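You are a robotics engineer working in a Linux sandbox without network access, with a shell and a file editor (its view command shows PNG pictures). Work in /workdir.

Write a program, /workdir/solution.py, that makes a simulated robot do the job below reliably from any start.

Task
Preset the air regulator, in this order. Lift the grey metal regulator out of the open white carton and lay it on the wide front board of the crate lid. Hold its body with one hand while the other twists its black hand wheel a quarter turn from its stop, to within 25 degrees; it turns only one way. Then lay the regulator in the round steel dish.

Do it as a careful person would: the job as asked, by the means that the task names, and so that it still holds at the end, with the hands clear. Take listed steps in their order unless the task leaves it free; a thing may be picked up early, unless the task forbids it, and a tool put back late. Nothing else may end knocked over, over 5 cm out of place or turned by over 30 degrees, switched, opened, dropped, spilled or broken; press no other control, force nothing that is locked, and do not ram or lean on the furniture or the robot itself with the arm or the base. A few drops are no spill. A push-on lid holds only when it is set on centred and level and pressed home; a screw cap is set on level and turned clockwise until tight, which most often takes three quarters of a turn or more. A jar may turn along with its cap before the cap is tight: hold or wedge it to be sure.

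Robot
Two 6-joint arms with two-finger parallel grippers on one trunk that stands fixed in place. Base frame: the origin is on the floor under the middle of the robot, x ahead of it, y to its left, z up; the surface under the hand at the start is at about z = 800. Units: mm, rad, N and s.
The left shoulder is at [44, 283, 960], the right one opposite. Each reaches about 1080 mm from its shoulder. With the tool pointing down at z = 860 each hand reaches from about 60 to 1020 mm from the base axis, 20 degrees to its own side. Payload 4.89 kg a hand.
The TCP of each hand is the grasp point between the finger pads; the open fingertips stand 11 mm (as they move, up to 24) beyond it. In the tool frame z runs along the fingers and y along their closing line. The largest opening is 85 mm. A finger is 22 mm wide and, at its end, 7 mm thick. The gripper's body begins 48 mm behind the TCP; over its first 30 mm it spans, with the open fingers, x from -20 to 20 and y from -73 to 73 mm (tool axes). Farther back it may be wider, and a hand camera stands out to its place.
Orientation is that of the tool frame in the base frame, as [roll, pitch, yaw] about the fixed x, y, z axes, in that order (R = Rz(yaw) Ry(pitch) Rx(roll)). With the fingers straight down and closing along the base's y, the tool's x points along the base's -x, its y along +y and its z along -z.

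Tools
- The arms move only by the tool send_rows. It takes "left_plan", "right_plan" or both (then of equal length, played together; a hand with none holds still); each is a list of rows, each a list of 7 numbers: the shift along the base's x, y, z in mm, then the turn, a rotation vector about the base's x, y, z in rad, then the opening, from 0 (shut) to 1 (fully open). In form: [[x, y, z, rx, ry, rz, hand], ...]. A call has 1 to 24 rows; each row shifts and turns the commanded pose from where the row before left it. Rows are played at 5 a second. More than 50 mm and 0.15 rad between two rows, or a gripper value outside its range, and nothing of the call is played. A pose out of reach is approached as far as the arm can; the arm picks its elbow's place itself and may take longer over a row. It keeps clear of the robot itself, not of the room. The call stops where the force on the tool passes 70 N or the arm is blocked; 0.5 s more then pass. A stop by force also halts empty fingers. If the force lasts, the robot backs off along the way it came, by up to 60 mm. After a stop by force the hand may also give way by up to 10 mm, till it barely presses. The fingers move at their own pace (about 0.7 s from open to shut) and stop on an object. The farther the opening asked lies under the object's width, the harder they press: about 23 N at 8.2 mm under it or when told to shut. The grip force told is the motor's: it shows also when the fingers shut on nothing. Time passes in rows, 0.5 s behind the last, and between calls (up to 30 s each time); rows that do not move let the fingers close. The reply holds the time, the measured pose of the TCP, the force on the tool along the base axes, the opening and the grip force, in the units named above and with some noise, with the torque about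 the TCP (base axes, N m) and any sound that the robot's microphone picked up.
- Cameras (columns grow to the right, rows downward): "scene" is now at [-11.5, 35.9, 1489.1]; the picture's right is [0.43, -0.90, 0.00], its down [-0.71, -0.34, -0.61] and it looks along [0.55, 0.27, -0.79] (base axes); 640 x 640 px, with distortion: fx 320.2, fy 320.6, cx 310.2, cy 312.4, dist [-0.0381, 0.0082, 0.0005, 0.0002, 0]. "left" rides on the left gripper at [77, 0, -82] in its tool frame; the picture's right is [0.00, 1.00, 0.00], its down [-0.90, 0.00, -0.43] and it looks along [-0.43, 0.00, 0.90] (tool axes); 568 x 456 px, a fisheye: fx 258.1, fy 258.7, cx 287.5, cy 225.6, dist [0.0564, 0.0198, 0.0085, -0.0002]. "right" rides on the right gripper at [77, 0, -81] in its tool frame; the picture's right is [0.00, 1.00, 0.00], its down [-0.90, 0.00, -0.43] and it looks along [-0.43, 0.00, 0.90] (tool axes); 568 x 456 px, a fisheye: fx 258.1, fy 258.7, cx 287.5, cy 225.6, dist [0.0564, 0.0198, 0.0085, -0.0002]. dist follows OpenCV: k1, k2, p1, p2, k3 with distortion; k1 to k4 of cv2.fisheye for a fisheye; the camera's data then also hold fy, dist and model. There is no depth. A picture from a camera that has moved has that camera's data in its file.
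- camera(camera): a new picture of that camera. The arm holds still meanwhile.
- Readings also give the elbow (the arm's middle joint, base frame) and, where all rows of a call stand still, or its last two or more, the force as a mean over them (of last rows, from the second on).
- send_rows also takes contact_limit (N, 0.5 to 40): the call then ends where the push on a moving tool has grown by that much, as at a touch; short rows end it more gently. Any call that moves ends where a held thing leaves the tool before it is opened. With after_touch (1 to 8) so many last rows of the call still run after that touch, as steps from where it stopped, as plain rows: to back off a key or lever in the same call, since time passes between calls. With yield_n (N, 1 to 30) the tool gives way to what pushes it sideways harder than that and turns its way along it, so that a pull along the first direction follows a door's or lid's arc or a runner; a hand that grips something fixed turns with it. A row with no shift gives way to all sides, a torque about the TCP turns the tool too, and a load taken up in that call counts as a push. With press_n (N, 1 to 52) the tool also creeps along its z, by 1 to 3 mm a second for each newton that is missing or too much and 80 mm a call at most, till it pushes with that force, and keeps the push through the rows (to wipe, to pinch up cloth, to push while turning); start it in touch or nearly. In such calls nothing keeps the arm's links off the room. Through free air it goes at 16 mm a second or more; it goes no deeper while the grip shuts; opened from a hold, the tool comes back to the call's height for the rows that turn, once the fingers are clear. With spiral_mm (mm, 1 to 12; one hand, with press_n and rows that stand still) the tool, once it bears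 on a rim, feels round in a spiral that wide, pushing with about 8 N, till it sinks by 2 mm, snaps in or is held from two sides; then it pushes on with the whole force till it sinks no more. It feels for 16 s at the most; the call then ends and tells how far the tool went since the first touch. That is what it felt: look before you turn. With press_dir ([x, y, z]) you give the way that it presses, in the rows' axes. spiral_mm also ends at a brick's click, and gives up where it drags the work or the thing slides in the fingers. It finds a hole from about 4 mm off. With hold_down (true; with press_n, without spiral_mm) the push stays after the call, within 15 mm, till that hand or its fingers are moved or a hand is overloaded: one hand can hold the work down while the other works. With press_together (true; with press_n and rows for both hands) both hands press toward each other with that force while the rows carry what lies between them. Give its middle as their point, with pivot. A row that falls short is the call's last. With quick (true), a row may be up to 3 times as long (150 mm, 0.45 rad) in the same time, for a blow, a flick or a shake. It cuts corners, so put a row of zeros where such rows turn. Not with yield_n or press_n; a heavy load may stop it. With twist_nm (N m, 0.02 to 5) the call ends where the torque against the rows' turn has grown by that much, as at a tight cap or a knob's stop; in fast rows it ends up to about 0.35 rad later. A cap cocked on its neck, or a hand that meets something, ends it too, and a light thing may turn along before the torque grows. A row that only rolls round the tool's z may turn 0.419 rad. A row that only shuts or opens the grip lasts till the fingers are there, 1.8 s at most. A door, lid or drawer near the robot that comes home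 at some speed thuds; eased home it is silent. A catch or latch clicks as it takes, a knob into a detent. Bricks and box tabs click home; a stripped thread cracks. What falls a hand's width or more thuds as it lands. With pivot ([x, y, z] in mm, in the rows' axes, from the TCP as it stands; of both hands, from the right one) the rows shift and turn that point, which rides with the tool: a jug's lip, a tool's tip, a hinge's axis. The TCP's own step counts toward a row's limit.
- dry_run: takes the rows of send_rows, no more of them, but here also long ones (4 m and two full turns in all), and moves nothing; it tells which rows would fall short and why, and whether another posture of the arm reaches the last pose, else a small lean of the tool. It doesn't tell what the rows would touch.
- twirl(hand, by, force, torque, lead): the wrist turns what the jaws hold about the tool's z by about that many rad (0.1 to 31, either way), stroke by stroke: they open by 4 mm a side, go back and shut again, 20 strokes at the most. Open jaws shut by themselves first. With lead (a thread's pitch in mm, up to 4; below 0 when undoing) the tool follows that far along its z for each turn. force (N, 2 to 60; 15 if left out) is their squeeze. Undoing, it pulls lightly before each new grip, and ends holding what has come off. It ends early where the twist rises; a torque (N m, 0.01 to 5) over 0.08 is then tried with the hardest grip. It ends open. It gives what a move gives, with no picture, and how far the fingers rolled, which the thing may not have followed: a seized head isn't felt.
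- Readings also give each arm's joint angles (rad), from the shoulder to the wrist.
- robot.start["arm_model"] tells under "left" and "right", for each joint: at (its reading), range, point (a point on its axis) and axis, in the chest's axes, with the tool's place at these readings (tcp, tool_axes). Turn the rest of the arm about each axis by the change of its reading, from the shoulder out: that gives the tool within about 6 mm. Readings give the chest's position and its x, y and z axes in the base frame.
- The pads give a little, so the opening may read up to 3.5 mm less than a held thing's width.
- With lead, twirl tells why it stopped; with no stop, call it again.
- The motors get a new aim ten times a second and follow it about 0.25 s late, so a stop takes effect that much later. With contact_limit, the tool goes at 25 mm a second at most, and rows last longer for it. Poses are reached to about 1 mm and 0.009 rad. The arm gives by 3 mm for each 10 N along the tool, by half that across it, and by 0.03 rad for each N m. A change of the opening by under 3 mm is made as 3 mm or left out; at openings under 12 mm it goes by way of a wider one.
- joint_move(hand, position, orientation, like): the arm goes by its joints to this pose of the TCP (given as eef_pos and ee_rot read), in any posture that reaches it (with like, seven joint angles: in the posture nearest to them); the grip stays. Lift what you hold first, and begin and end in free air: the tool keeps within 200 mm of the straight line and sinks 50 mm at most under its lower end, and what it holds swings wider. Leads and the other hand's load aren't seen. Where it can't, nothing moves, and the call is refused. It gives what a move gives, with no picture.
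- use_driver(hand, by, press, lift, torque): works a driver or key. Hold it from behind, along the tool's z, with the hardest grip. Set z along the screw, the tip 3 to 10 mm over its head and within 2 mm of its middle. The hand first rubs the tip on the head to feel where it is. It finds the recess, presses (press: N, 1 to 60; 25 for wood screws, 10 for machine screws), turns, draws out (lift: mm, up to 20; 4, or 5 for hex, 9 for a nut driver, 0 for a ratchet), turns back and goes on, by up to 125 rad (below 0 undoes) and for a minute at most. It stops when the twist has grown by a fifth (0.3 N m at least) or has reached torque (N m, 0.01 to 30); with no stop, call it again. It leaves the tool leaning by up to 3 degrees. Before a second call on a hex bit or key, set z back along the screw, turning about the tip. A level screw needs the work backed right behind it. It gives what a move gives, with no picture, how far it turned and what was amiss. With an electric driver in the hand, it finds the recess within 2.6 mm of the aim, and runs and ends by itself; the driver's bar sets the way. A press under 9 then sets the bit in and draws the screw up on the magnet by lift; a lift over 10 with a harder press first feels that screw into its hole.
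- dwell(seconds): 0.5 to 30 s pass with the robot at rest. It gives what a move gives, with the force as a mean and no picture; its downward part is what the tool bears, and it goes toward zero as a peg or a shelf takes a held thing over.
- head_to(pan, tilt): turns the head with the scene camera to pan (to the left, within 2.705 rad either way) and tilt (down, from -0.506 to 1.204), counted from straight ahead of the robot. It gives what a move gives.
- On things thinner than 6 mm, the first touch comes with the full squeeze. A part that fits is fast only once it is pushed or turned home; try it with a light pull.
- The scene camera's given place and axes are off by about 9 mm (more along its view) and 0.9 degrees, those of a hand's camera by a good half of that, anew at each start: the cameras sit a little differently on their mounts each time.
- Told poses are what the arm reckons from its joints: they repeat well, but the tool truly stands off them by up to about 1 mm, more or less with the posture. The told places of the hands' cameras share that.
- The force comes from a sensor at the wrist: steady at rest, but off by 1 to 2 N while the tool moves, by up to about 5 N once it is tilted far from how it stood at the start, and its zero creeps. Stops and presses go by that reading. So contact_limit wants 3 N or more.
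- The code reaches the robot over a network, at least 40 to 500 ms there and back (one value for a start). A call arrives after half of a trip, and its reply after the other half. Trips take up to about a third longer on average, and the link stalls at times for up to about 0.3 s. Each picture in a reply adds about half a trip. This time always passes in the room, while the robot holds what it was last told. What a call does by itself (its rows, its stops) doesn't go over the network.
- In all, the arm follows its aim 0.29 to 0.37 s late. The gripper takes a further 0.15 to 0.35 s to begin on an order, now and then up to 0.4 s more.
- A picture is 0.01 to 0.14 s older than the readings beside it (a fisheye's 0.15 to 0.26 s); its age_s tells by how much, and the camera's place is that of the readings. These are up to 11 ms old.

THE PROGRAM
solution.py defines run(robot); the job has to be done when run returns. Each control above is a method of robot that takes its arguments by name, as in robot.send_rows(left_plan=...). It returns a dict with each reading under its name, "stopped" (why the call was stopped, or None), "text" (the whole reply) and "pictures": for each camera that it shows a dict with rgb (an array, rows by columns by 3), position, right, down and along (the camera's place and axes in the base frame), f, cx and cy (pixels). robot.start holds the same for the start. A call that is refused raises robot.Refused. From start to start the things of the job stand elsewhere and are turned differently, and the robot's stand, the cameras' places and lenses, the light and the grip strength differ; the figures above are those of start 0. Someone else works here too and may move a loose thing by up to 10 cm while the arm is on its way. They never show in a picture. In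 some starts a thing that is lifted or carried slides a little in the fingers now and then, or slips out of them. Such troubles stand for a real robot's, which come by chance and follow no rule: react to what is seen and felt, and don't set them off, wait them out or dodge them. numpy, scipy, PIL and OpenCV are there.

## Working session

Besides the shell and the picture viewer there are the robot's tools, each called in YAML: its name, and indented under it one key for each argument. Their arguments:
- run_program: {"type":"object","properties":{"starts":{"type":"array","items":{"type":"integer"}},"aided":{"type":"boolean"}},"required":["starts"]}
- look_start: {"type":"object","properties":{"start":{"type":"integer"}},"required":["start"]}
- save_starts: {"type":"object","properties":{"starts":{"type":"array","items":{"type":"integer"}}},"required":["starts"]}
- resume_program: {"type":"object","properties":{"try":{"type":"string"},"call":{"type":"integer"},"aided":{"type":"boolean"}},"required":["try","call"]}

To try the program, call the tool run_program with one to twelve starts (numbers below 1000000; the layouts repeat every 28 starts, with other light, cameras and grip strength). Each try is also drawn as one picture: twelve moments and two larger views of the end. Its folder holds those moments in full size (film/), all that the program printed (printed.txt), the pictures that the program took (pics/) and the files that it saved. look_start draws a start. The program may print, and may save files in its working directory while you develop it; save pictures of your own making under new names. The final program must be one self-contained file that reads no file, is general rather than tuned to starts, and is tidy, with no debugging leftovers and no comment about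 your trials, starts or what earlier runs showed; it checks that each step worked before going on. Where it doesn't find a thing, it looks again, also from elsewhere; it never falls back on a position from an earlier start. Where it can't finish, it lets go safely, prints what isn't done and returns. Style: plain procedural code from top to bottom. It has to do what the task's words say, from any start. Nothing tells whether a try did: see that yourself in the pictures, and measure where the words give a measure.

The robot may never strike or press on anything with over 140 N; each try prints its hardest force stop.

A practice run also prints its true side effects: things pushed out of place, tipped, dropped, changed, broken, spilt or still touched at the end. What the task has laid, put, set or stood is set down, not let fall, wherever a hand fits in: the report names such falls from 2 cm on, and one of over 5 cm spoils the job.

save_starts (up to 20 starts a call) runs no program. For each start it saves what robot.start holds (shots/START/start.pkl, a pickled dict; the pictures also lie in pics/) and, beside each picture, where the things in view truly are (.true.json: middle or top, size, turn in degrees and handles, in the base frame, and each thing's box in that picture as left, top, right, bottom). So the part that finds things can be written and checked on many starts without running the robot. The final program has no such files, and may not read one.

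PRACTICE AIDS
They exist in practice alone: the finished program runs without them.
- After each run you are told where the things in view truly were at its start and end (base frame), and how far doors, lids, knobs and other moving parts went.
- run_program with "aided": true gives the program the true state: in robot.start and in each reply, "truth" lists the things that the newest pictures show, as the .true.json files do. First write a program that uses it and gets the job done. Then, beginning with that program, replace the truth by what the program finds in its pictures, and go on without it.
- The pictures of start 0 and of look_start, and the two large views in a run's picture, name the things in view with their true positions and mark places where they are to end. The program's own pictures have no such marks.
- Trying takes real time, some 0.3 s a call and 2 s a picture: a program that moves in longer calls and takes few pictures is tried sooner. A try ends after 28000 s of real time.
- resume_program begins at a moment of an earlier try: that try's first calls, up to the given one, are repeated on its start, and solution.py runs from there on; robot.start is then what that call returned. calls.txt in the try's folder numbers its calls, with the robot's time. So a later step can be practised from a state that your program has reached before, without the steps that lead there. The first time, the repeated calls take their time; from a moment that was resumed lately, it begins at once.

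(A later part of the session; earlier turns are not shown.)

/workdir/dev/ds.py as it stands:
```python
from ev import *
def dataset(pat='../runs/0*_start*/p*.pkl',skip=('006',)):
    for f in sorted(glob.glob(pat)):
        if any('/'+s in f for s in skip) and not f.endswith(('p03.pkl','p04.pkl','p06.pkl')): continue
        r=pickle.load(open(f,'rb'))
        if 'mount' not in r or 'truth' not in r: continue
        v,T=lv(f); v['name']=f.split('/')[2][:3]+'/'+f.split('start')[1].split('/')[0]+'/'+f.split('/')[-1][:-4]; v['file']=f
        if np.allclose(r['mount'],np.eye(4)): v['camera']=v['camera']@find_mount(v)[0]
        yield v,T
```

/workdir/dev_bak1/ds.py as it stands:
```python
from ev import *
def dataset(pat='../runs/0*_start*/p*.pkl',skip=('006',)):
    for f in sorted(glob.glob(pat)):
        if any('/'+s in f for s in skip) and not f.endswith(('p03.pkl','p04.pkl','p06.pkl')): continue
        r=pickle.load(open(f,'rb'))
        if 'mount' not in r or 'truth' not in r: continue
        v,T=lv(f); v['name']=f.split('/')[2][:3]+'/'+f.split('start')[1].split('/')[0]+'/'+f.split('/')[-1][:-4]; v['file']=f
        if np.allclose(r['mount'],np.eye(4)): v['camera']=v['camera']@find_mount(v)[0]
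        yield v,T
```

```bash
cd /workdir; cat dev/p1_vision.py
```

```text
"""Preset the air regulator: carton -> front board -> quarter turn of the wheel -> steel dish.

Poses are 4 x 4 matrices in the base frame (mm). The regulator's own frame has its origin in the
middle of the metal body, x along its axis toward the hand wheel and z through a flat face.
"""
import itertools
import math

import cv2
import numpy as np
from scipy.optimize import least_squares
from scipy.spatial.transform import Rotation

X, Y, Z = np.eye(3)

LID_Z = 800.0           # the crate lid; the heights that matter are measured or felt
CARTON_Z = LID_Z + 2.0
BOARD_Z = LID_Z + 17.0
BOARD_DEPTH = 250.0
BLOCK = 26.0            # half the side of the regulator's square block
BLOCK_X = -17.0         # middle of the block, with its flange, along the regulator's axis
WHEEL_X = 95.0          # middle of the hand wheel along the regulator's axis
WHEEL_RADIUS = 20.0
DISH_RADIUS = 74.0
DISH_HEIGHT = 42.0

# Straight edges of one half of the open gripper as its own camera sees them (tool frame):
# both ends, and the number of points to measure on each.
GRIPPER_EDGES = [
    ((9.9, 8.4, -48.2), (9.9, 14.0, -48.2), 4),
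    ((17.0, 22.3, -57.3), (16.7, 29.5, -48.8), 8),
    ((-11.0, 42.6, -20.1), (-11.0, 42.6, 4.4), 10),
    ((-4.6, 42.6, 11.0), (6.4, 42.6, 11.0), 6),
    ((10.3, 43.0, 8.4), (10.6, 48.7, 8.2), 5),
    ((7.0, 55.9, -2.2), (6.8, 56.1, -18.9), 8),
    ((7.0, 61.3, -31.1), (6.9, 66.0, -32.8), 4),
    ((12.2, 66.1, -34.7), (12.2, 69.6, -34.8), 3),
    ((11.8, 73.6, -44.3), (11.6, 71.8, -59.4), 8),
]


# ---------------------------------------------------------------- geometry

def unit(v):
    return v / np.linalg.norm(v, axis=-1, keepdims=True)


def pose(position=(0, 0, 0), axes=np.eye(3)):
    T = np.eye(4)
    T[:3, :3], T[:3, 3] = axes, position
    return T


def turn(axis, degrees):
    return pose(axes=Rotation.from_rotvec(unit(axis) * math.radians(degrees)).as_matrix())


def inverse(T):
    return np.linalg.inv(T)


def apply(T, points):
    return np.asarray(points, float) @ T[:3, :3].T + T[:3, 3]


def heading(T):
    """Compass direction of the frame's x axis, 0 to 360 degrees."""
    return math.degrees(math.atan2(T[1, 0], T[0, 0])) % 360


def apart(A, B):
    """Distance (mm) and angle (degrees) between two poses."""
    angle = Rotation.from_matrix(A[:3, :3].T @ B[:3, :3]).magnitude()
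    return np.linalg.norm(A[:3, 3] - B[:3, 3]), math.degrees(angle)


def round_part(*rings):
    angles = np.linspace(0, 2 * np.pi, 24, endpoint=False)
    return np.array([[x, r * np.cos(a), r * np.sin(a)] for x, r in rings for a in angles])


def square_part(*rings):
    corners = [(1, 0.88), (0.96, 0.96), (0.88, 1)]
    return np.array([[x, r * a * sy, r * b * sz] for x, r in rings for a, b in corners
                     for sy in (-1, 1) for sz in (-1, 1)])


# Convex parts of the regulator as they show in a picture, where their shaded edges fade a little:
# cap, block, flange, bonnet, stem and hand wheel.
REGULATOR = [
    round_part((-62.5, 13.7), (-41, 16.1)),
    square_part((-41, 22.8), (-38.5, 25.3), (-5.5, 25.3), (-3, 22.8)),
    round_part((-3, 25), (7, 25)),
    round_part((7, 19), (55, 15.5)),
    round_part((55, 3), (90, 3)),
    round_part((90, WHEEL_RADIUS), (100, WHEEL_RADIUS)),
]


# ---------------------------------------------------------------- pictures

def wood_tint(picture):
    """Blue over red of the wood, in a picture that the bare board mostly fills."""
    rgb = cv2.GaussianBlur(picture["rgb"].astype(np.float32), (0, 0), 1.5)
    red, blue, light = rgb[..., 0], rgb[..., 2], rgb.mean(2)
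    lit = light > 0.6 * np.percentile(light, 85)
    return float(np.percentile(blue[lit] / (red[lit] + 1), 12))


def make_view(picture, mount, tint, tool, opening):
    """A hand camera's picture with its true pose and its maps of lightness and greyness.

    Both maps are relative to the wood, which fills most of any picture: wood has lightness 1 and
    greyness 0, bare metal has greyness near 1, whatever the exposure and the colour cast.
    Overexposed wood looks grey too, so the map of glare tells where the colour is lost.
    """
    rgb = cv2.GaussianBlur(picture["rgb"].astype(np.float32), (0, 0), 0.7)
    red, blue, light = rgb[..., 0], rgb[..., 2], rgb.mean(2)
    level = np.percentile(light, 80)
    light, grey = light / level, np.float32((blue / tint - red) / (0.33 * (red + 0.1 * level)))
    axes = np.column_stack([picture[k] for k in ("right", "down", "along")])
    return dict(lens=picture, camera=pose(picture["position"], axes) @ mount, tool=tool,
                opening=opening, light=light, grey=grey, glare=np.clip((rgb.max(2) - 246) / 6, 0, 1),
                colour=np.dstack([light, 0.26 * grey * np.minimum(light, 1)]).astype(np.float32),
                covered=np.zeros_like(light))


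def project(view, points):
    lens = view["lens"]
    x, y, z = np.moveaxis(apply(inverse(view["camera"]), points), -1, 0)
    radius = np.hypot(x, y) + 1e-9
    angle = np.arctan2(radius, z)
    scale = angle * np.polyval([*lens["dist"][3::-1], 1], angle ** 2) / radius
    return np.stack([lens["f"] * x * scale + lens["cx"], lens["fy"] * y * scale + lens["cy"]], -1)


def sample(image, pixels):
    """The image's values at a list or a grid of pixel positions."""
    grid = np.float32(pixels if pixels.ndim == 3 else pixels[None])
    values = cv2.remap(image, grid[..., 0], grid[..., 1], cv2.INTER_LINEAR, borderMode=cv2.BORDER_REPLICATE)
    return values if pixels.ndim == 3 else values[0]


def in_picture(view, points):
    rows, columns = view["light"].shape
    pixels = project(view, points)
    u, v = np.moveaxis(pixels, -1, 0)
    inside = (u > 4) & (u < columns - 5) & (v > 4) & (v < rows - 5)
    inside &= np.hypot(u - columns / 2, v - rows / 2) < 0.54 * columns
    return inside & (sample(view["covered"], pixels) == 0)


def cover_load(view, regulator):
    """Mark the part of the picture that the held regulator covers."""
    for part in REGULATOR:
        hull = cv2.convexHull(project(view, apply(regulator, part)).astype(np.int32))
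        cv2.fillConvexPoly(view["covered"], hull, 1)
    view["covered"] = cv2.dilate(view["covered"], np.ones((9, 9)))


def fingertip(opening):
    """How far the fingertips stand beyond the TCP."""
    return float(np.interp(opening, [0, 38, 50, 64, 85], [24, 22, 21, 18, 11]))


def in_sight(view, points):
    """Which points lie in the picture, not hidden by the camera's own gripper or by its load."""
    to_tool = inverse(view["tool"])
    eye, local = apply(to_tool, view["camera"][:3, 3]), apply(to_tool, points)
    half, tip = view["opening"] / 2, fingertip(view["opening"])
    seen = in_picture(view, points)
    for plane in (-12, 0, 12):
        share = (eye[0] - plane) / np.maximum(eye[0] - local[..., 0], 1e-6)
        y = abs(eye[1] + share * (local[..., 1] - eye[1]))
        z = eye[2] + share * (local[..., 2] - eye[2])
        pad = (z < tip + 2) & (y > half - 2) & (y < half + 16)
        links = (z < tip - 34) & (y > 0.7 * half - 8) & (y < 80)
        palm = (z < -42) & (y < 80)
        seen &= ~((share < 1) & (pad | links | palm))
    return seen


def from_above(view, height, span):
    """The picture laid on a level plane in 2 mm steps.

    Gives the points, which of them are seen, their lightness, and their greyness twice: with
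    glare doubted, and as it looks.
    """
    ticks = np.arange(-span, span + 1, 2.0)
    x, y = np.meshgrid(view["camera"][0, 3] + ticks, view["camera"][1, 3] + ticks)
    points = np.stack([x, y, np.full_like(x, height)], -1)
    pixels = project(view, points)
    light, grey, glare = (sample(view[name], pixels) for name in ("light", "grey", "glare"))
    return points, in_sight(view, points), light, grey * (1 - 0.75 * glare), grey


def peaks(score, points):
    """The three highest peaks of a score laid on a plane, each with its point."""
    score, found = np.array(score, np.float32), []
    for _ in range(3):
        _, top, _, (column, row) = cv2.minMaxLoc(score)
        found.append((top, points[row, column]))
        cv2.circle(score, (column, row), 25, -1, -1)
    return found


# ---------------------------------------------------------------- fitting outlines to edges

def pixels_and_normals(view, points, tangents):
    pixels = project(view, points)
    along = unit(project(view, points + 0.1 * tangents) - pixels)
    return pixels, np.stack([along[..., 1], -along[..., 0]], -1)


def nearest_edges(maps, pixels, normals, reach):
    """For each outline point: the offset (px) to the best edge along its normal, and its contrast."""
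    offsets = np.arange(-reach - 2, reach + 2.01, 0.25)
    line = pixels[:, None] + offsets[None, :, None] * normals[:, None]
    side = 1.5 * np.stack([-normals[:, 1], normals[:, 0]], -1)[:, None]
    profile = sum(sample(maps, line + k * side) for k in (-1, 0, 1)).reshape(*line.shape[:2], -1) / 3
    contrast = np.linalg.norm(profile[:, 8:] - profile[:, :-8], axis=2)
    offsets, middle = offsets[5:-5], contrast[:, 1:-1]
    edges = middle * ((middle >= contrast[:, 2:]) & (middle >= contrast[:, :-2]))
    best = np.argmax(np.sqrt(edges) * np.exp(-0.5 * (offsets / reach) ** 2), axis=1)
    return offsets[best], edges[np.arange(len(best)), best]


def fit_outline(view, maps, outline, start, spread, reaches):
    """Move a model from `start` until its outline lies on the picture's edges.

    `outline(view, T)` gives points and tangents in the model's frame. `spread` says how far the
    model may be off, along (mm) and about (degrees) its axes. Returns the pose and the share of
    the outline that lies on an edge.
    """
    def moved(v):
        return start @ pose(v[:3], Rotation.from_rotvec(np.radians(v[3:])).as_matrix())

    def misfit(v):
        off = ((project(view, apply(moved(v), points)) - targets) * normals).sum(1)
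        robust = np.sign(off) * np.sqrt(np.log1p((off / (0.25 * reach)) ** 2))
        return np.r_[weights * robust, v / spread]

    v = np.zeros(6)
    for reach in (*reaches, None):
        T = moved(v)
        points, tangents = outline(view, T)
        if len(points) < 25:
            return T, 0.0
        pixels, normals = pixels_and_normals(view, apply(T, points), tangents @ T[:3, :3].T)
        offsets, contrast = nearest_edges(maps, pixels, normals, reach or 3)
        weights = np.clip(contrast / 0.1, 0, 1)
        if reach is None:
            return T, float(np.mean(weights * (abs(offsets) <= 1.25)))
        targets = pixels + offsets[:, None] * normals
        v = least_squares(misfit, v, method="lm", max_nfev=60).x


def gripper_outline(view, T):
    points = np.vstack([np.linspace(a, b, n) for a, b, n in GRIPPER_EDGES])
    tangents = np.vstack([np.tile(unit(np.subtract(b, a)), (n, 1)) for a, b, n in GRIPPER_EDGES])
    points = np.vstack([points, points * [1, -1, 1]])
    tangents = np.vstack([tangents, tangents * [-1, 1, -1]])
    keep = in_picture(view, apply(T, points))
    return points[keep], tangents[keep]


def find_mount(view):
    """A correction to the camera's pose, from where it sees the open gripper, and the fit's support."""
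    tool = view["tool"]
    points, tangents = gripper_outline(view, tool)
    points = apply(tool, points)
    normals = pixels_and_normals(view, points, tangents @ tool[:3, :3].T)[1]
    across, deep = np.arange(-12, 12.1, 1.5), np.arange(-24, 24.1, 2)
    shifts = np.array(list(itertools.product(across, across, deep))) @ view["camera"][:3, :3].T
    pixels = project(view, points + shifts[:, None])
    light = cv2.GaussianBlur(view["light"], (0, 0), 1.3)
    darker_inside = sample(light, pixels + 3 * normals) - sample(light, pixels - 3 * normals)
    starts = []
    for shift in shifts[np.argsort(-np.clip(darker_inside, -0.2, 0.2).mean(1))[:60]]:
        if len(starts) < 6 and all(np.linalg.norm(shift - other) > 2.2 for other in starts):
            starts.append(shift)
    fits = [fit_outline(view, view["light"], gripper_outline, pose(shift) @ tool,
                        (6, 6, 6, 0.35, 0.35, 0.35), (4, 3, 2.5)) for shift in starts]
    seen, support = max(fits, key=lambda fit: fit[1])
    return inverse(view["camera"]) @ tool @ inverse(seen) @ view["camera"], support


def regulator_outline(view, T):
    """The silhouette of the union of the regulator's parts, as far as it is in sight."""
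    eye = apply(inverse(T), view["camera"][:3, 3])
    ahead = unit(-eye)
    right = unit(np.cross(ahead, X))
    screen = np.column_stack([right, np.cross(ahead, right)])

    def flat(p):
        return (p - eye) @ screen / ((p - eye) @ ahead)[:, None] * np.linalg.norm(eye)

    hulls = [part[cv2.convexHull(flat(part).astype(np.float32), returnPoints=False)[:, 0]]
             for part in REGULATOR]
    points, tangents = [], []
    for hull in hulls:
        loop = np.vstack([hull, hull[:1]])
        run = np.r_[0, np.cumsum(np.linalg.norm(np.diff(flat(loop), axis=0), axis=1))]
        marks = np.arange(0, run[-1], 2.5)
        along = np.column_stack([np.interp(marks, run, c) for c in loop.T])
        keep = in_sight(view, apply(T, along))
        for other in hulls:
            if other is not hull:
                corners = flat(other)
                sides = unit(np.roll(corners, -1, 0) - corners)
                d = flat(along)[:, None] - corners
                keep &= (sides[:, 0] * d[..., 1] - sides[:, 1] * d[..., 0]).min(1) < -1.5
        points.append(along[keep])
        tangents.append(np.diff(loop, axis=0)[np.searchsorted(run, marks, "right") - 1][keep])
    return np.vstack(points), unit(np.vstack(tangents))


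def fit_regulator(view, start, spread):
    return fit_outline(view, view["colour"], regulator_outline, start, spread, (12, 8, 5, 4, 3))


def looks_like_regulator(view, T, wheel_must_show):
    """0 to 1: smooth grey metal on block and bonnet, and a black wheel, where the pose puts them."""
    eye = apply(inverse(T), view["camera"][:3, 3])
    facing = math.degrees(math.atan2(-eye[1], eye[2]))
    lines = [apply(T @ turn(X, facing + aside), np.linspace((14, 0, 19), (50, 0, 16.4), 10))
             for aside in (-40, -20, 0, 20, 40)]
    lines += [apply(T @ turn(X, 90 * round(facing / 90)), np.linspace((-35, y, BLOCK), (-9, y, BLOCK), 10))
              for y in (-18, -14, 14, 18)]
    lines = np.array(lines)[in_sight(view, np.array(lines)).all(1)]
    wheel = apply(T, [(WHEEL_X, y, z) for y in (-11, 0, 11) for z in (-8, 0, 8)])
    wheel = wheel[in_sight(view, wheel)]
    if len(lines) < 4 or (wheel_must_show and len(wheel) < 6):
        return 0.0
    light, grey, glare = (sample(view[name], project(view, lines)) for name in ("light", "grey", "glare"))
    metal = np.mean((grey > 0.4) & (grey < 1.6) & (light > 0.25) | (glare > 0.5))
    roughness = np.median(abs(np.diff(light)).mean(1)) / np.mean(light)
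    wheel_light = np.percentile(sample(view["light"], project(view, wheel)), 70) if len(wheel) else 0
    return float(np.interp(metal, [0.4, 0.8], [0, 1]) * np.interp(roughness, [0.028, 0.05], [1, 0])
                 * np.interp(wheel_light, [0.38, 0.55], [1, 0]))


def regulator_guesses(view, board, axis_z, slope):
    """Poses of that height and slope at which the picture shows the regulator's metal shape.

    They are ranked twice: with the black wheel, and without it, as it hardly shows in the carton.
    """
    points, seen, light, *greys = from_above(view, axis_z + 15, span=400)
    seen &= points[..., 0] > board - BOARD_DEPTH / 2 - 10
    near = np.linalg.norm(points[..., :2] - view["camera"][:2, 3], axis=-1) < 300
    metals = [np.interp(grey, [0.2, 0.8, 1.4, 2], [0, 1, 1, 0]) * np.clip(light / 0.5, 0, 1) for grey in greys]
    black = np.clip(2 - light / 0.3, 0, 1)
    ticks = np.arange(-130, 131, 2.0)
    x, y = np.meshgrid(ticks, ticks)

    def mean_over(image, shape):
        return cv2.filter2D(np.float32(image * seen), -1, np.float32(shape / shape.sum()))

    with_wheel, without_wheel = [], []
    for yaw in range(0, 360, 10):
        along, across, _ = np.moveaxis(apply(turn(Z, -yaw), np.stack([x, y, 0 * x], -1)), -1, 0)
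        half = np.interp(along, [-63, -61, -42, -40, 6, 8, 54, 56], [-99, 13, 15, 24, 24, 18, 15, -99])
        halo = np.interp(along, [-76, -74, -52, -50, 16, 18, 104, 106], [-99, 28, 28, 40, 40, 32, 28, -99])
        off_wheel = np.maximum(abs(along - WHEEL_X) - 7, abs(across) - 17)
        wheel = mean_over(black, off_wheel < 0) - mean_over(black, (off_wheel > 10) & (off_wheel < 18))
        for found, metal, bonus in zip((with_wheel, without_wheel), metals, (wheel, 0)):
            body = mean_over(metal, abs(across) < half)
            beside = mean_over(metal, (abs(across) < halo) & (abs(across) > half + 4))
            for top, place in peaks((body * (1 + bonus) - beside) * near, points):
                found.append((top, pose(place - 15 * Z) @ turn(Z, yaw) @ turn(Y, -slope)))
    return best_distinct(with_wheel, 8) + best_distinct(without_wheel, 5)


def best_distinct(found, count):
    """Of pairs of a score and a pose, the best poses that differ from one another."""
    poses = []
    for score, T in sorted(found, key=lambda pair: -pair[0]):
        if score > 0.15 and all(apart(T, P)[0] > 30 or apart(T, P)[1] > 35 for P in poses):
            poses.append(T)
        if len(poses) == count:
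            break
    return poses


def dish_outline(view, T):
    angles = np.linspace(0, 2 * np.pi, 120, endpoint=False)
    radial = np.column_stack([np.cos(angles), np.sin(angles), 0 * angles])
    keep = in_sight(view, apply(T, DISH_RADIUS * radial))
    return DISH_RADIUS * radial[keep], np.cross(Z, radial)[keep]


def fit_dish(view, board, last_seen):
    """The middle of the rim of the dish on the board, as a pose, and a score from 0 to 1."""
    points, seen, light, grey, _ = from_above(view, BOARD_Z + DISH_HEIGHT, span=460)
    steel = np.float32(np.interp(grey, [0.15, 0.7], [0, 1]) * np.clip(light / 0.25, 0, 1))
    radius = np.hypot(*np.meshgrid(*[np.arange(-100, 101, 2.0)] * 2))

    def mean_over(inner, outer):
        ring = np.float32((radius >= inner) & (radius < outer))
        area = cv2.filter2D(np.float32(seen), -1, ring, borderType=cv2.BORDER_CONSTANT)
        total = cv2.filter2D(steel * seen, -1, ring, borderType=cv2.BORDER_CONSTANT)
        return total / np.maximum(area, 1), area / ring.sum()

    (inside, share), (outside, _) = mean_over(40, DISH_RADIUS - 2), mean_over(DISH_RADIUS + 2, 90)
    on_board = abs(points[..., 0] - board) < BOARD_DEPTH / 2 + 20
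    guesses = peaks((inside - outside) * (share > 0.35) * on_board, points)
    if last_seen is not None:
        guesses.append((0.42, last_seen[:3, 3]))
    fits = []
    for top, place in guesses:
        for shift in (0 * X, 4 * X, -4 * X, 4 * Y, -4 * Y):
            rim, support = fit_outline(view, view["colour"], dish_outline, pose(place + shift),
                                       (10, 10, 0.01, 0.01, 0.01, 0.01), (6, 4, 3))
            fits.append((rim, support * min(1.0, top / 0.45)))
    return max(fits, key=lambda fit: fit[1])


def find_board(view):
    """x of the middle of the front board, from where the wood begins in front of the robot."""
    points, seen, light, grey, _ = from_above(view, BOARD_Z, span=250)
    wood = (seen & (grey < 0.42) & (light > 0.45)).astype(np.uint8)
    wood = cv2.morphologyEx(wood, cv2.MORPH_OPEN, np.ones((5, 15), np.uint8))
    first = wood.argmax(1)
    rows = np.flatnonzero((first > 5) & seen[np.arange(len(first)), first - 5])
    if len(rows) < 40:
        return None
    edge = points[rows, first[rows], 0]
    if np.median(abs(edge - np.median(edge))) > 15:
        return None
    return float(np.median(edge)) + BOARD_DEPTH / 2
```

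```bash
cd /workdir; cat dev/p2_motion.py
```

```text
# ---------------------------------------------------------------- moving the arms

HANDS = ("left", "right")
SIDE = {"left": 1, "right": -1}
WRIST_BEHIND_TCP = 242.0
WRIST_LINK = 100.0
ARM_OFFSET = 134.0      # of the wrist, sideways from the arm's upright axis
FULL_STRETCH = 811.0    # upper arm and forearm, a little short of straight

# What is known so far: the newest readings; each hand's commanded pose and opening, its camera's
# mount and tint; the board, the dish, and where the regulator lay in the carton.
state = {}


def remember(reply):
    state["now"] = reply
    return reply


def tool_pose(hand):
    now = state["now"]
    return pose(now[hand + "_eef_pos"], Rotation.from_euler("xyz", now[hand + "_ee_rot"]).as_matrix())


def width(hand):
    return state["now"][hand + "_width"]


def pointing_down(camera_heading):
    """Fingers straight down, with the hand's camera standing out in this compass direction."""
    return turn(Z, camera_heading) @ turn(X, 180)


def stretch(hand, T):
    """The distance that upper arm and forearm must span for this tool pose."""
    wrist = apply(T, -WRIST_BEHIND_TCP * Z) - state["shoulder"][hand]
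    swing = math.atan2(wrist[1], wrist[0])
    swing += SIDE[hand] * math.asin(min(1.0, ARM_OFFSET / math.hypot(*wrist[:2])))
    hinge = np.array([-math.sin(swing), math.cos(swing), 0])
    span = wrist - WRIST_LINK * unit(np.cross(T[:3, 2], hinge))
    return np.linalg.norm(span - hinge * (span @ hinge))


def leaned(hand, T, about=None):
    """The pose, leaned toward the shoulder by as little as brings it within reach."""
    about = pose(T[:3, 3] if about is None else about)
    axis = np.cross(T[:3, 3] - state["shoulder"][hand], Z)
    for degrees in np.arange(0, 45, 0.25):
        result = about @ turn(axis, degrees) @ inverse(about) @ T
        if stretch(hand, result) < FULL_STRETCH:
            break
    return result


def raised(T, height):
    return pose(height * Z) @ T


def move(robot, hand, *way, opening=None, step=40.0, **limits):
    """Go through the poses in straight lines. True if the last one was reached without a stop."""
    if opening is not None:
        state["opening"][hand] = opening
    rows, here = [], state["aim"][hand]
    for goal in way:
        shift = goal[:3, 3] - here[:3, 3]
        spin = Rotation.from_matrix(goal[:3, :3] @ here[:3, :3].T).as_rotvec()
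        count = max(1, math.ceil(np.linalg.norm(shift) / step), math.ceil(np.linalg.norm(spin) / 0.12))
        rows += [[*(shift / count).tolist(), *(spin / count).tolist(), state["opening"][hand] / 85]] * count
        here = goal
    for first in range(0, len(rows), 24):
        reply = remember(robot.send_rows(**{hand + "_plan": rows[first:first + 24]}, **limits))
        if reply["stopped"]:
            break
    distance, angle = apart(tool_pose(hand), here)
    reached = not reply["stopped"] and distance < 6 and angle < 3
    state["aim"][hand] = here if reached else tool_pose(hand)
    return reached


def travel(robot, hand, goal, clear_z, **options):
    """Rise to the height `clear_z`, cross over and come down to the goal.

    The wrist turns the way round that never points the camera away from the robot, where its
    last joint ends.
    """
    start, way = state["aim"][hand], []
    if start[2, 3] < clear_z - 1:
        way.append(leaned(hand, raised(start, clear_z - start[2, 3])))
    over = leaned(hand, raised(goal, max(0.0, clear_z - goal[2, 3])))
    if abs(heading(goal) - heading(start)) > 120:
        middle = ((way[0] if way else start)[:3, 3] + over[:3, 3]) / 2
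        way.append(leaned(hand, pose(middle) @ pointing_down((heading(goal) + heading(start)) / 2)))
    way += [over, goal] if goal[2, 3] < clear_z - 1 else [goal]
    return move(robot, hand, *way, **options)


def set_fingers(robot, hand, opening):
    """Open or shut the fingers (mm) and give the width at which they came to rest."""
    move(robot, hand, state["aim"][hand], opening=opening)
    return width(hand)


def withdraw(robot, hand, distance=70.0):
    """Draw the hand straight back along its fingers."""
    return move(robot, hand, leaned(hand, state["aim"][hand] @ pose(-distance * Z)), step=20)


def park(robot, hand, beside=0.0):
    """Take the hand up and out to its own side, clear of the other hand's work at y = `beside`."""
    y = SIDE[hand] * max(330.0, SIDE[hand] * beside + 320.0)
    return travel(robot, hand, pose((480, y, 1040)) @ pointing_down(180 - 90 * SIDE[hand]), 1000, opening=85)


def look(robot, hand):
    remember(robot.dwell(seconds=0.5))
    picture = robot.camera(camera=hand)["pictures"][hand]
    if hand not in state["tint"]:
        state["tint"][hand] = wood_tint(picture)
    return make_view(picture, state["mount"][hand], state["tint"][hand], tool_pose(hand), width(hand))


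def look_at(robot, hand, place):
    """Hold the hand high over the place (x, y), its camera on the outer side, and take a picture."""
    point = np.array([*place, BOARD_Z + BLOCK])
    T = pose(point) @ pointing_down(180 - 90 * SIDE[hand]) @ pose((-35, 0, -190))
    travel(robot, hand, leaned(hand, T, about=point), 960, opening=85)
    return look(robot, hand)


# ---------------------------------------------------------------- finding things

REGULATOR_SCORE = 0.5   # the least scores at which a fit counts as found
DISH_SCORE = 0.62
# Heights and slopes at which to look for the regulator's axis: lying flat, or propped on something.
LIES = (BOARD_Z + 21, 0), (BOARD_Z + 52, 14), (BOARD_Z + 38, 7)


def survey(robot):
    """Calibrate both hand cameras and find the front board and the dish. True if all is found."""
    support = {hand: 0.0 for hand in HANDS}
    for x, y, z in ((500, 220, 1080), (420, 180, 1000), (560, 420, 1080), (440, 480, 1040)):
        for hand in HANDS:
            travel(robot, hand, pose((x, SIDE[hand] * y, z)) @ pointing_down(180), 1000, opening=85)
            view = look(robot, hand)
            correction, fit = find_mount(view)
            if fit > support[hand]:
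                support[hand] = fit
                state["mount"][hand] = state["mount"][hand] @ correction
                view["camera"] = view["camera"] @ correction
            state["board"] = state["board"] or find_board(view)
            if state["board"]:
                see_dish(view)
        if state["dish"] is not None and min(support.values()) > 0.78:
            break
    return state["dish"] is not None and min(support.values()) > 0.6


def see_dish(view):
    """Note where the dish stands, if this picture shows it."""
    rim, score = fit_dish(view, state["board"], state["dish"])
    if score > DISH_SCORE:
        state["dish"] = rim
    return score > DISH_SCORE


def over_board(T):
    return abs(T[0, 3] - state["board"]) < BOARD_DEPTH / 2 + 10


def see_regulator(view, expected=None):
    """The regulator's pose in this picture, or None."""
    def scored(start, spread, wheel_must_show):
        T, support = fit_regulator(view, start, spread)
        return T, support * looks_like_regulator(view, T, wheel_must_show)

    def flat(T):
        """One picture tells height poorly, so try T lying flat on the board or the carton's floor."""
        eye, rest = view["camera"][:3, 3], (BOARD_Z if over_board(T) else CARTON_Z) + BLOCK
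        place = eye + (T[:3, 3] - eye) * (eye[2] - rest) / (eye[2] - T[2, 3])
        return scored(pose(place) @ turn(Z, heading(T)), (6, 6, 0.01, 0.01, 0.01, 4), False)

    def best(fits):
        return max(fits, key=lambda fit: fit[1], default=(None, 0.0))

    fits = [] if expected is None else [scored(expected, (6, 6, 4, 4, 3, 5), False), flat(expected)]
    for height, slope in LIES:
        if best(fits)[1] < REGULATOR_SCORE + 0.1:
            guesses = regulator_guesses(view, state["board"], height, slope)
            fits += [scored(guess, (10, 10, 8, 8, 8, 8), True) for guess in guesses]
    T, score = best(fits)
    as_expected = expected is not None and apart(T, expected)[0] < 8
    if score < (REGULATOR_SCORE - 0.12 if as_expected else REGULATOR_SCORE):
        return None
    level, level_score = flat(T)
    return level if level_score > 0.82 * score else T


def find_regulator(robot, hand, places, expected=None):
    """Look at one place after the other until the regulator is seen from nearly straight above."""
    for place in places:
        T = see_regulator(look_at(robot, hand, place), expected)
        if T is not None and math.dist(T[:2, 3], place) > 70:
            T = see_regulator(look_at(robot, hand, T[:2, 3]), T)
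        if T is not None:
            return T
    return None


def around(T, radius=120.0):
    return [T[:2, 3] + radius * np.array(step) for step in ((0, 0), (0, -1), (0, 1), (1, 0), (-1, 0))]


# ---------------------------------------------------------------- grasping and setting down

# Grasps on the block: the tool in the regulator's frame, the opening before, the width to be felt.
# DEEP and HOLDING pass beside the ports. SHALLOW stays over the ports and over what lies around;
# NARROW also fits between the carton's walls; ENDS needs no room at the sides at all.
DEEP = dict(tool=pose((1, 0, 13)), opening=72, width=2 * BLOCK)
HOLDING = dict(tool=pose((1, 0, 13)) @ turn(Y, -10), opening=72, width=2 * BLOCK)
SHALLOW = dict(tool=pose((-8, 0, 31)), opening=72, width=2 * BLOCK)
NARROW = dict(tool=pose((-8, -1.5, 31)), opening=59.5, width=2 * BLOCK)
ENDS = dict(tool=pose((BLOCK_X, 0, 40)) @ turn(Z, 90), opening=59.5, width=49)

ATTEMPTS = 15           # at carrying the regulator, which may slip out of the fingers
CLUTTER_Z = LID_Z + 73  # the carton's edge and the highest loose parts
HANG = 78.0             # room to leave under the TCP, should the regulator slide down to the fingertips


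def in_carton(regulator):
    bed = state["bed"]
    return not over_board(regulator) if bed is None else math.dist(regulator[:2, 3], bed[:2, 3]) < 40


def usual_grasp(regulator):
    if in_carton(regulator):
        return NARROW
    off_dish = math.dist(regulator[:2, 3], state["dish"][:2, 3]) > DISH_RADIUS + 50
    return DEEP if over_board(regulator) and off_dish else SHALLOW


def tool_for(regulator, grasp):
    """The tool's pose for the grasp: not rolled far, its camera not pointing away from the robot."""
    roll = math.degrees(math.atan2(regulator[2, 1], regulator[2, 2]))
    upright = regulator @ turn(X, np.clip((roll + 45) % 90 - 45, -20, 20) - roll)
    T = upright @ grasp["tool"] @ pointing_down(0)
    return T if 65 < heading(T) <= 245 else T @ turn(Z, 180)


def hover_over(robot, hand, regulator, grasp):
    """Hold the fingers just over the regulator and aim anew. Gives its pose, or None if it has gone."""
    clear_z = CLUTTER_Z + HANG + 10
    for _ in range(4):
        goal = tool_for(regulator, grasp)
        over = leaned(hand, raised(goal, regulator[2, 3] + 80 - goal[2, 3]))
        if not travel(robot, hand, over, clear_z, opening=grasp["opening"]):
            return None
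        seen = see_regulator(look(robot, hand), regulator)
        if seen is None or apart(seen, regulator)[0] > 25:
            return None
        if math.dist(seen[:2, 3], regulator[:2, 3]) < 5 and apart(seen, regulator)[1] < 8:
            return seen
        regulator, clear_z = seen, 0.0
    return None


def descend(robot, hand, regulator, grasp):
    """Feel the way down round the block, stepping aside where a fingertip lands on something."""
    goal = tool_for(regulator, grasp)
    height = tool_pose(hand)[2, 3] - goal[2, 3] - 3
    for _ in range(4):
        move(robot, hand, leaned(hand, raised(goal, height)))
        untouched = np.array(state["now"][hand + "_torque"])
        way = [leaned(hand, raised(goal, h)) for h in (height / 2, 0)]
        if move(robot, hand, *way, step=5, contact_limit=6) or apart(tool_pose(hand), way[-1])[0] < 4:
            return True
        tool = tool_pose(hand)
        touching_side = -np.sign((state["now"][hand + "_torque"] - untouched) @ tool[:3, 0])
        on_block = tool[2, 3] - fingertip(grasp["opening"]) < regulator[2, 3] + BLOCK + 5
        goal = goal @ pose(touching_side * (2.5 if on_block else -2.5) * Y)
        height = tool[2, 3] - goal[2, 3] + 10
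    return False


def grip(robot, hand, regulator, grasp):
    """Shut the hand on the block. Gives the regulator's pose in the tool frame, or None."""
    regulator = hover_over(robot, hand, regulator, grasp)
    if regulator is None:
        return None
    if not descend(robot, hand, regulator, grasp) or abs(set_fingers(robot, hand, 0) - grasp["width"]) > 3.5:
        set_fingers(robot, hand, grasp["opening"])
        withdraw(robot, hand)
        return None
    if grasp is NARROW:
        state["bed"] = regulator
    held = inverse(tool_pose(hand)) @ regulator
    face = held[:3, abs(held[1, :3]).argmax()]
    squared = pose(axes=Rotation.from_rotvec(np.cross(face * np.sign(face[1]), Y)).as_matrix())
    middle = apply(held, BLOCK_X * X)
    return pose(middle * [1, 0, 1]) @ squared @ pose(-middle) @ held


def take_regulator(robot, hand, places, expected=None):
    """Find the regulator and grip it, by the block's ends if the usual grasp fails where it lies.

    Gives its pose in the tool frame and the grasp, or None twice.
    """
    failed_at = None
    for _ in range(6):
        regulator = find_regulator(robot, hand, places, expected)
        if regulator is None:
            break
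        stuck = failed_at is not None and math.dist(failed_at[:2, 3], regulator[:2, 3]) < 12
        grasp = ENDS if stuck else usual_grasp(regulator)
        held = grip(robot, hand, regulator, grasp)
        if held is not None:
            return held, grasp
        failed_at, expected = None if stuck else regulator, regulator
        places = [regulator[:2, 3], *places]
    return None, None


def holding(hand):
    return state["opening"][hand] == 0 and width(hand) > 44


def carry(robot, hand, held, goal, top):
    """Take the regulator over the goal, just clear of things as high as `top`. True if it is still held."""
    if not holding(hand):
        return False
    start, over = state["aim"][hand], goal @ inverse(held)
    rise = top + HANG - start[2, 3]
    lift = [leaned(hand, raised(start, share * rise)) for share in (0.15, 0.45, 1)]
    if rise > 3 and not move(robot, hand, *lift, step=15):
        return False
    over[2, 3] = top + HANG
    return travel(robot, hand, leaned(hand, over), 0.0, step=30) and holding(hand)


def check_hold(view, held):
    """Where the regulator now sits in the fingers (tool frame): it may have slid or tipped."""
    closing = abs(held[1, :3])
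    spread = np.r_[8 - 7 * closing, 0.5 + 9.5 * closing]
    best, best_score = held, 0.35
    for tip, aside, down in itertools.product((0, 12, -12, 24, -24), (0, 10, -10), (0, 8, 16, 24, -8)):
        start = view["tool"] @ pose((aside, 0, down)) @ turn(Y, tip) @ held
        T, support = fit_regulator(view, start, spread)
        score = support - (apart(T, view["tool"] @ held)[1] / 70) ** 2
        if score > best_score:
            best, best_score = inverse(view["tool"]) @ T, score
        if best_score > 0.66:
            break
    return best


def set_down(robot, hand, held, goal):
    """Lower the regulator to the goal until it is borne, let go and draw back. False if it is not."""
    goal = goal @ inverse(held)
    high = min(40.0, state["aim"][hand][2, 3] - goal[2, 3])
    move(robot, hand, leaned(hand, raised(goal, high)), step=20)
    for height, step in ((12, 5), (-12, 2)):
        lower = leaned(hand, raised(goal, height))
        if holding(hand) and not move(robot, hand, lower, step=step, contact_limit=4):
            remember(robot.dwell(seconds=0.5))
            if not holding(hand) or tool_pose(hand)[2, 3] > goal[2, 3] + 11:
                return False
            release(robot, hand)
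            return True
    return False


def release(robot, hand):
    set_fingers(robot, hand, max(width(hand), 2 * BLOCK) + 8)
    withdraw(robot, hand)


def let_go(robot, hand):
    """Open the hand without dropping anything: what it still holds is lowered to rest first."""
    remember(robot.dwell(seconds=1.0))
    if state["opening"][hand] == 0 and width(hand) > 4:
        here = state["aim"][hand]
        move(robot, hand, raised(here, min(0.0, LID_Z + 20 - here[2, 3])), step=3, contact_limit=4)
    release(robot, hand)


# ---------------------------------------------------------------- the three steps

def work_spot():
    """The regulator's pose in the middle of the board, wheel to the right, well off the dish."""
    dish_y = state["dish"][1, 3]
    y = max(90.0, dish_y + 300) if dish_y < 90 else min(90.0, dish_y - 260)
    return pose((state["board"], y, BOARD_Z + BLOCK)) @ turn(Z, 270)


def lay_on_board(robot, places, spot):
    """Fetch the regulator with the left hand and lay it at the spot. True once it is set down there."""
    for _ in range(ATTEMPTS):
        held, grasp = take_regulator(robot, "left", places)
        if held is None:
            return False
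        regulator, bed = tool_pose("left") @ held, state["bed"]
        places = [regulator[:2, 3], *places]
        if grasp is ENDS and bed is not None and in_carton(regulator) and regulator[2, 3] < bed[2, 3] + 5:
            # It lies against a wall: put it back in the middle, where the firmer grasp fits.
            if carry(robot, "left", held, bed, CARTON_Z) and set_down(robot, "left", held, bed):
                continue
        else:
            for top in (BOARD_Z if grasp is DEEP else CLUTTER_Z, BOARD_Z, BOARD_Z):
                if not carry(robot, "left", held, spot, top):
                    break
                held = check_hold(look(robot, "left"), held)
                if set_down(robot, "left", held, spot):
                    return True
        let_go(robot, "left")
        places = around(tool_pose("left")) + places
    return False


def wheel_grasp(regulator, roll, back=0.0):
    """The tool across the wheel's rim, leaning away from the body and rolled about the wheel's axis."""
    return (regulator @ pose(WHEEL_X * X) @ turn(-X, roll) @ turn(Y, 20)
            @ pose((11 + back) * Z) @ pointing_down(0))


def twist_wheel(robot, regulator, turned):
    """Turn the wheel on to a quarter turn, in short strokes that keep the fingers off the board.

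    Angles count clockwise as seen from the wheel's end. Gives the angle reached.
    """
    def roll_now():
        fingers = inverse(regulator)[:3, :3] @ tool_pose("right")[:3, 1]
        return math.degrees(math.atan2(fingers[2], -fingers[1]))

    def roll_to(roll, **limits):
        arc = np.linspace(roll_now(), roll, 7)[1:]
        return move(robot, "right", *[wheel_grasp(regulator, a) for a in arc], **limits)

    def on_wheel():
        return abs(width("right") - 2 * WHEEL_RADIUS) < 4

    if not travel(robot, "right", wheel_grasp(regulator, 0, 49), regulator[2, 3] + 130, opening=54):
        return turned
    seen, support = fit_regulator(look(robot, "right"), regulator, (4, 3, 1.5, 0.1, 0.5, 0.3))
    if support < 0.35 or apart(seen, regulator)[0] > 10:
        return turned
    sag = BOARD_Z + BLOCK - apply(seen, WHEEL_X * X)[2]     # lying on a port, it tips onto its wheel
    regulator = raised(seen, max(0.0, sag))
    way = wheel_grasp(regulator, 0, 46), wheel_grasp(regulator, 0)
    if not move(robot, "right", *way, step=5, contact_limit=6):
        return turned
    sense = -1 if turned < 0 else 1
    for _ in range(8):
        stroke = sense * min(31.0, 90 - abs(turned))
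        if abs(stroke) < 4 or not roll_to(-stroke / 2):
            break
        set_fingers(robot, "right", 0)
        if not on_wheel() or not holding("left"):
            break
        before = roll_now()
        free = roll_to(stroke / 2, twist_nm=0.45)
        if not on_wheel():
            break
        turned += roll_now() - before
        set_fingers(robot, "right", 54)
        if not free and abs(turned) < 20:
            sense, turned = -sense, 0.0
    set_fingers(robot, "right", 54)
    roll_to(0)
    return turned


def preset_wheel(robot, spot):
    """Hold the body on the board with the left hand and turn the wheel with the right.

    Gives the regulator's pose once the wheel stands at a quarter turn, else None.
    """
    turned = 0.0
    for _ in range(8):
        regulator = find_regulator(robot, "left", around(spot), spot)
        if regulator is None:
            return None
        if math.dist(regulator[:2, 3], spot[:2, 3]) > 60 or abs(heading(regulator) - heading(spot)) > 25:
            if not lay_on_board(robot, around(regulator), spot):
                return None
            continue
        held = grip(robot, "left", regulator, HOLDING)
        if held is None:
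            continue
        regulator = tool_pose("left") @ held
        turned = twist_wheel(robot, regulator, turned)
        withdraw(robot, "right")
        park(robot, "right", regulator[1, 3])
        release(robot, "left")
        if abs(abs(turned) - 90) < 8:
            return regulator
    return None


def resting_in_dish():
    """The regulator is longer than the dish: its block lies on the floor, its stem on the rim."""
    return state["dish"] @ turn(Z, 270) @ pose(3 * X) @ turn(Y, -3.5)


def bring_to_dish(robot, hand, held, grasp):
    """Carry the regulator over the dish, wherever that now stands, and set it down in it."""
    goal = resting_in_dish()
    away = (tool_pose(hand)[:3, 3] - goal[:3, 3]) * [1, 1, 0]
    if grasp is DEEP and np.linalg.norm(away) > 220:
        if not carry(robot, hand, held, pose(200 * unit(away)) @ goal, BOARD_Z):
            return False
    misses = 0
    for _ in range(10):
        goal = resting_in_dish()
        goal[:2, 3] = around(goal)[misses % 5]
        if not carry(robot, hand, held, goal, goal[2, 3] if grasp is DEEP else CLUTTER_Z):
            return False
        view = look(robot, hand)
        held = check_hold(view, held)
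        cover_load(view, view["tool"] @ held)
        misses = 0 if see_dish(view) else misses + 1
        if misses == 0 and math.dist(goal[:2, 3], resting_in_dish()[:2, 3]) < 8:
            if set_down(robot, hand, held, resting_in_dish()):
                return True
    return False


def lay_in_dish(robot, regulator):
    """Lay the regulator in the dish with the hand that reaches both best. True once it is seen there."""
    both = regulator, state["dish"]
    hand = min(HANDS, key=lambda h: max(math.dist(T[:3, 3], state["shoulder"][h]) for T in both))
    other = HANDS[1 - HANDS.index(hand)]
    park(robot, other, SIDE[other] * max(SIDE[other] * T[1, 3] for T in both))
    places = around(regulator)
    for _ in range(ATTEMPTS):
        held, grasp = take_regulator(robot, hand, places, regulator)
        if held is None:
            return False
        if bring_to_dish(robot, hand, held, grasp):
            for place in around(state["dish"]):
                view = look_at(robot, hand, place)
                seen = see_regulator(view, resting_in_dish()) if see_dish(view) else None
                if seen is not None:
                    break
            if seen is not None and apart(seen, resting_in_dish())[0] < 25:
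                return True
        else:
            let_go(robot, hand)
        regulator, places = resting_in_dish(), around(tool_pose(hand)) + places
    return False


def do_job(robot):
    """Gives None, or the part of the job that is not done."""
    if not survey(robot):
        return "the fingers, the board or the dish could not be made out, so no step is done"
    spot = work_spot()
    park(robot, "right", spot[1, 3])
    places = [(state["board"] + behind, y) for behind in (430, 220, 0) for y in (200, 100, 300, 0, 400)]
    if not lay_on_board(robot, places, spot):
        return "the regulator is not on the board, its wheel is not turned and it is not in the dish"
    regulator = preset_wheel(robot, spot)
    if regulator is None:
        return "the wheel is not at a quarter turn and the regulator is not in the dish"
    if not lay_in_dish(robot, regulator):
        return "the regulator is not in the dish"
    return None


def run(robot):
    remember(robot.start)
    chest = np.array(robot.start["chest position"], float)
    state.update(board=None, dish=None, bed=None, tint={},
                 shoulder={hand: chest + robot.start["arm_model"][hand]["point"][0] for hand in HANDS},
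                 aim={hand: tool_pose(hand) for hand in HANDS},
                 opening={hand: 85 for hand in HANDS},
                 mount={hand: np.eye(4) for hand in HANDS})
    try:
        undone = do_job(robot)
    except robot.Refused as refusal:
        undone = f"the job is unfinished, as a call was refused ({refusal})"
    for hand in HANDS:
        if state["opening"][hand] == 0:
            let_go(robot, hand)
    print("Not done: " + undone if undone else "Done: the regulator is preset and lies in the dish.")
```

```bash
ps aux | grep -E "stress|python" | head; nproc; cat /tmp/stress2.txt | tail -40; cat /tmp/stress.py | head -120
```

```text
agent     7609  0.0  0.0   4320  2644 ?        S    20:43   0:00 grep -E stress|python
2
import sys; sys.path.insert(0,'/workdir/dev')
from ds import *
exec(open('/workdir/dev/p2_motion.py').read())
from multiprocessing import Pool
cv2.setNumThreads(1)
VAR={'none':((1,1,1),0,0),'bright':((1.25,1.25,1.25),0,0),'warm':((1.22,1.13,1.0),0,0),'cool':((1.0,1.13,1.25),0,0),'dark':((.7,.7,.7),0,4),'blur':((1,1,1),.9,2)}
def alter(p,k):
    g,b,n=VAR[k]; f=p['rgb'].astype(np.float32)*np.float32(g)
    if b: f=cv2.GaussianBlur(f,(0,0),b)
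    if n: f+=np.random.default_rng(0).normal(0,n,f.shape)
    return {**p,'rgb':np.uint8(np.clip(f+.5,0,255))}
_ll=looks_like_regulator; _fr=fit_regulator; S={}
def fit_regulator(*a): o=_fr(*a); S['s']=o[1]; S['T']=o[0]; return o
def looks_like_regulator(*a): o=_ll(*a); S['all'].append((o*S['s'],S['T'])); return o
def job(a):
    f,k=a; r=pickle.load(open(f,'rb')); h=list(r['pictures'])[0]; st=r['state']; T={t['name']:t for t in r['truth']}; Tt=truepose(T)
    v=make_view(alter(r['pictures'][h],k),r['mount'],wood_tint(alter(firstpic(f,h),k)),toolpose(st,h),st[h+'_width'])
    L=open(os.path.dirname(f)+'/log.txt').read(); board=float(L.split('true [')[1].split(',')[0]); state['board']=board-10
    name=f[8:-4]; top=r['stack'][-1]; out=[]; S['all']=[]
    if len(sys.argv)>3 and top not in sys.argv[3]: return []
    line=[l for l in L.split('\n') if ' %s '%f[-7:-4] in l]
    def dish():
        d=T.get('parts dish') ; was=[float(l.split('fit_dish: ')[1].split()[0]) for l in line if 'fit_dish' in l]
        c=np.array(T['steel parts dish']['centre'][:2]) if 'steel parts dish' in T else d and np.array(d['top'][:2])
        rim,s=fit_dish(v,state['board'],None if top=='survey' or c is None else pose((c[0]+1,c[1]-1,859)))
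        if c is not None and was and was[0]>.62: out.append(('dish',name,k,s,math.dist(rim[:2,3],c)))
        elif c is None or math.dist(rim[:2,3],c)>15: out.append(('nodish',name,k,s,0))
    if top=='survey':
        m,s=find_mount(v); v0=make_view(r['pictures'][h],r['mount'],wood_tint(firstpic(f,h)),toolpose(st,h),st[h+'_width'])
        out.append(('mount',name,k,s,apart(m,find_mount(v0)[0])[0])); v['camera']=v['camera']@m
        b=find_board(v); out.append(('board',name,k,float(b is not None),0 if b is None else abs(b+10-board))); dish()
    elif top in('find_regulator','hover_over'):
        vis=Tt is not None and in_sight(v,apply(Tt,[(-20,0,26),(30,0,18),(95,0,0)])).all()
        exp=Tt@pose((2,-2,0))@turn(Z,1) if top=='hover_over' and vis else None
        G=see_regulator(v,exp); kind=('hover' if exp is not None else 'find')+('C' if vis and Tt[2,3]<835 else 'B')
        good=[s for s,P in S['all'] if Tt is not None and apart(P,Tt)[0]<20]; bad=[s for s,P in S['all'] if Tt is None or apart(P,Tt)[0]>50]
        if vis: out.append((kind,name,k,max(good,default=0),99 if G is None else apart(G,Tt)[0]))
        if bad: out.append(('false',name,k,max(bad),0))
    elif top=='lay_in_dish':
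        dish(); G=see_regulator(v,Tt@pose((2,-2,0))); out.append(('indish',name,k,max(s for s,P in S['all']),99 if G is None else apart(G,Tt)[0]))
    elif top=='bring_to_dish':
        cover_load(v,Tt); dish()
    return out
if __name__=='__main__':
    fs=sorted(sum((glob.glob('../runs/'+p) for p in sys.argv[1].split(',')),[])); ks=sys.argv[2].split(',')
    jobs=[(f,k) for f in fs for k in ks if k in('none','dark','blur') or '1243' not in f]
    R=sum(Pool(2).map(job,jobs,1),[]); pickle.dump(R,open('/tmp/stress.pkl','wb'))
    for kind in sorted({r[0] for r in R}):
        for k in ks:
            Q=[r for r in R if r[0]==kind and r[2]==k]
            if not Q: continue
            s=np.array([r[3] for r in Q]); e=np.array([r[4] for r in Q])
            if kind in('false','nodish'): w=max(Q,key=lambda r:r[3]); print('%-7s%-7s n%3d max %.2f %s'%(kind,k,len(Q),w[3],w[1]))
            else: w=min(Q,key=lambda r:r[3]); print('%-7s%-7s n%3d min %.2f p10 %.2f med %.2f | err med %.1f p90 %.1f max %.1f miss %d | %s'%(kind,k,len(Q),s.min(),np.percentile(s,10),np.median(s),np.median(e),np.percentile(e,90),e[e<99].max(initial=0),(e==99).sum(),w[1]))
```

```bash
cd /workdir; cat mk.sh; ./mk.sh; python -c "import ast;ast.parse(open('solution.py').read())"; wc -l solution.py
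```

```text
#!/bin/bash
cd /workdir
if [ "$1" = final ]; then cat dev/p1_vision.py dev/p2_motion.py > solution.py; else cat dev/p1_vision.py dev/p2_motion.py dev/log.py $1 > solution.py; fi
python3 -c "import ast;ast.parse(open('solution.py').read())"
1094 solution.py
```

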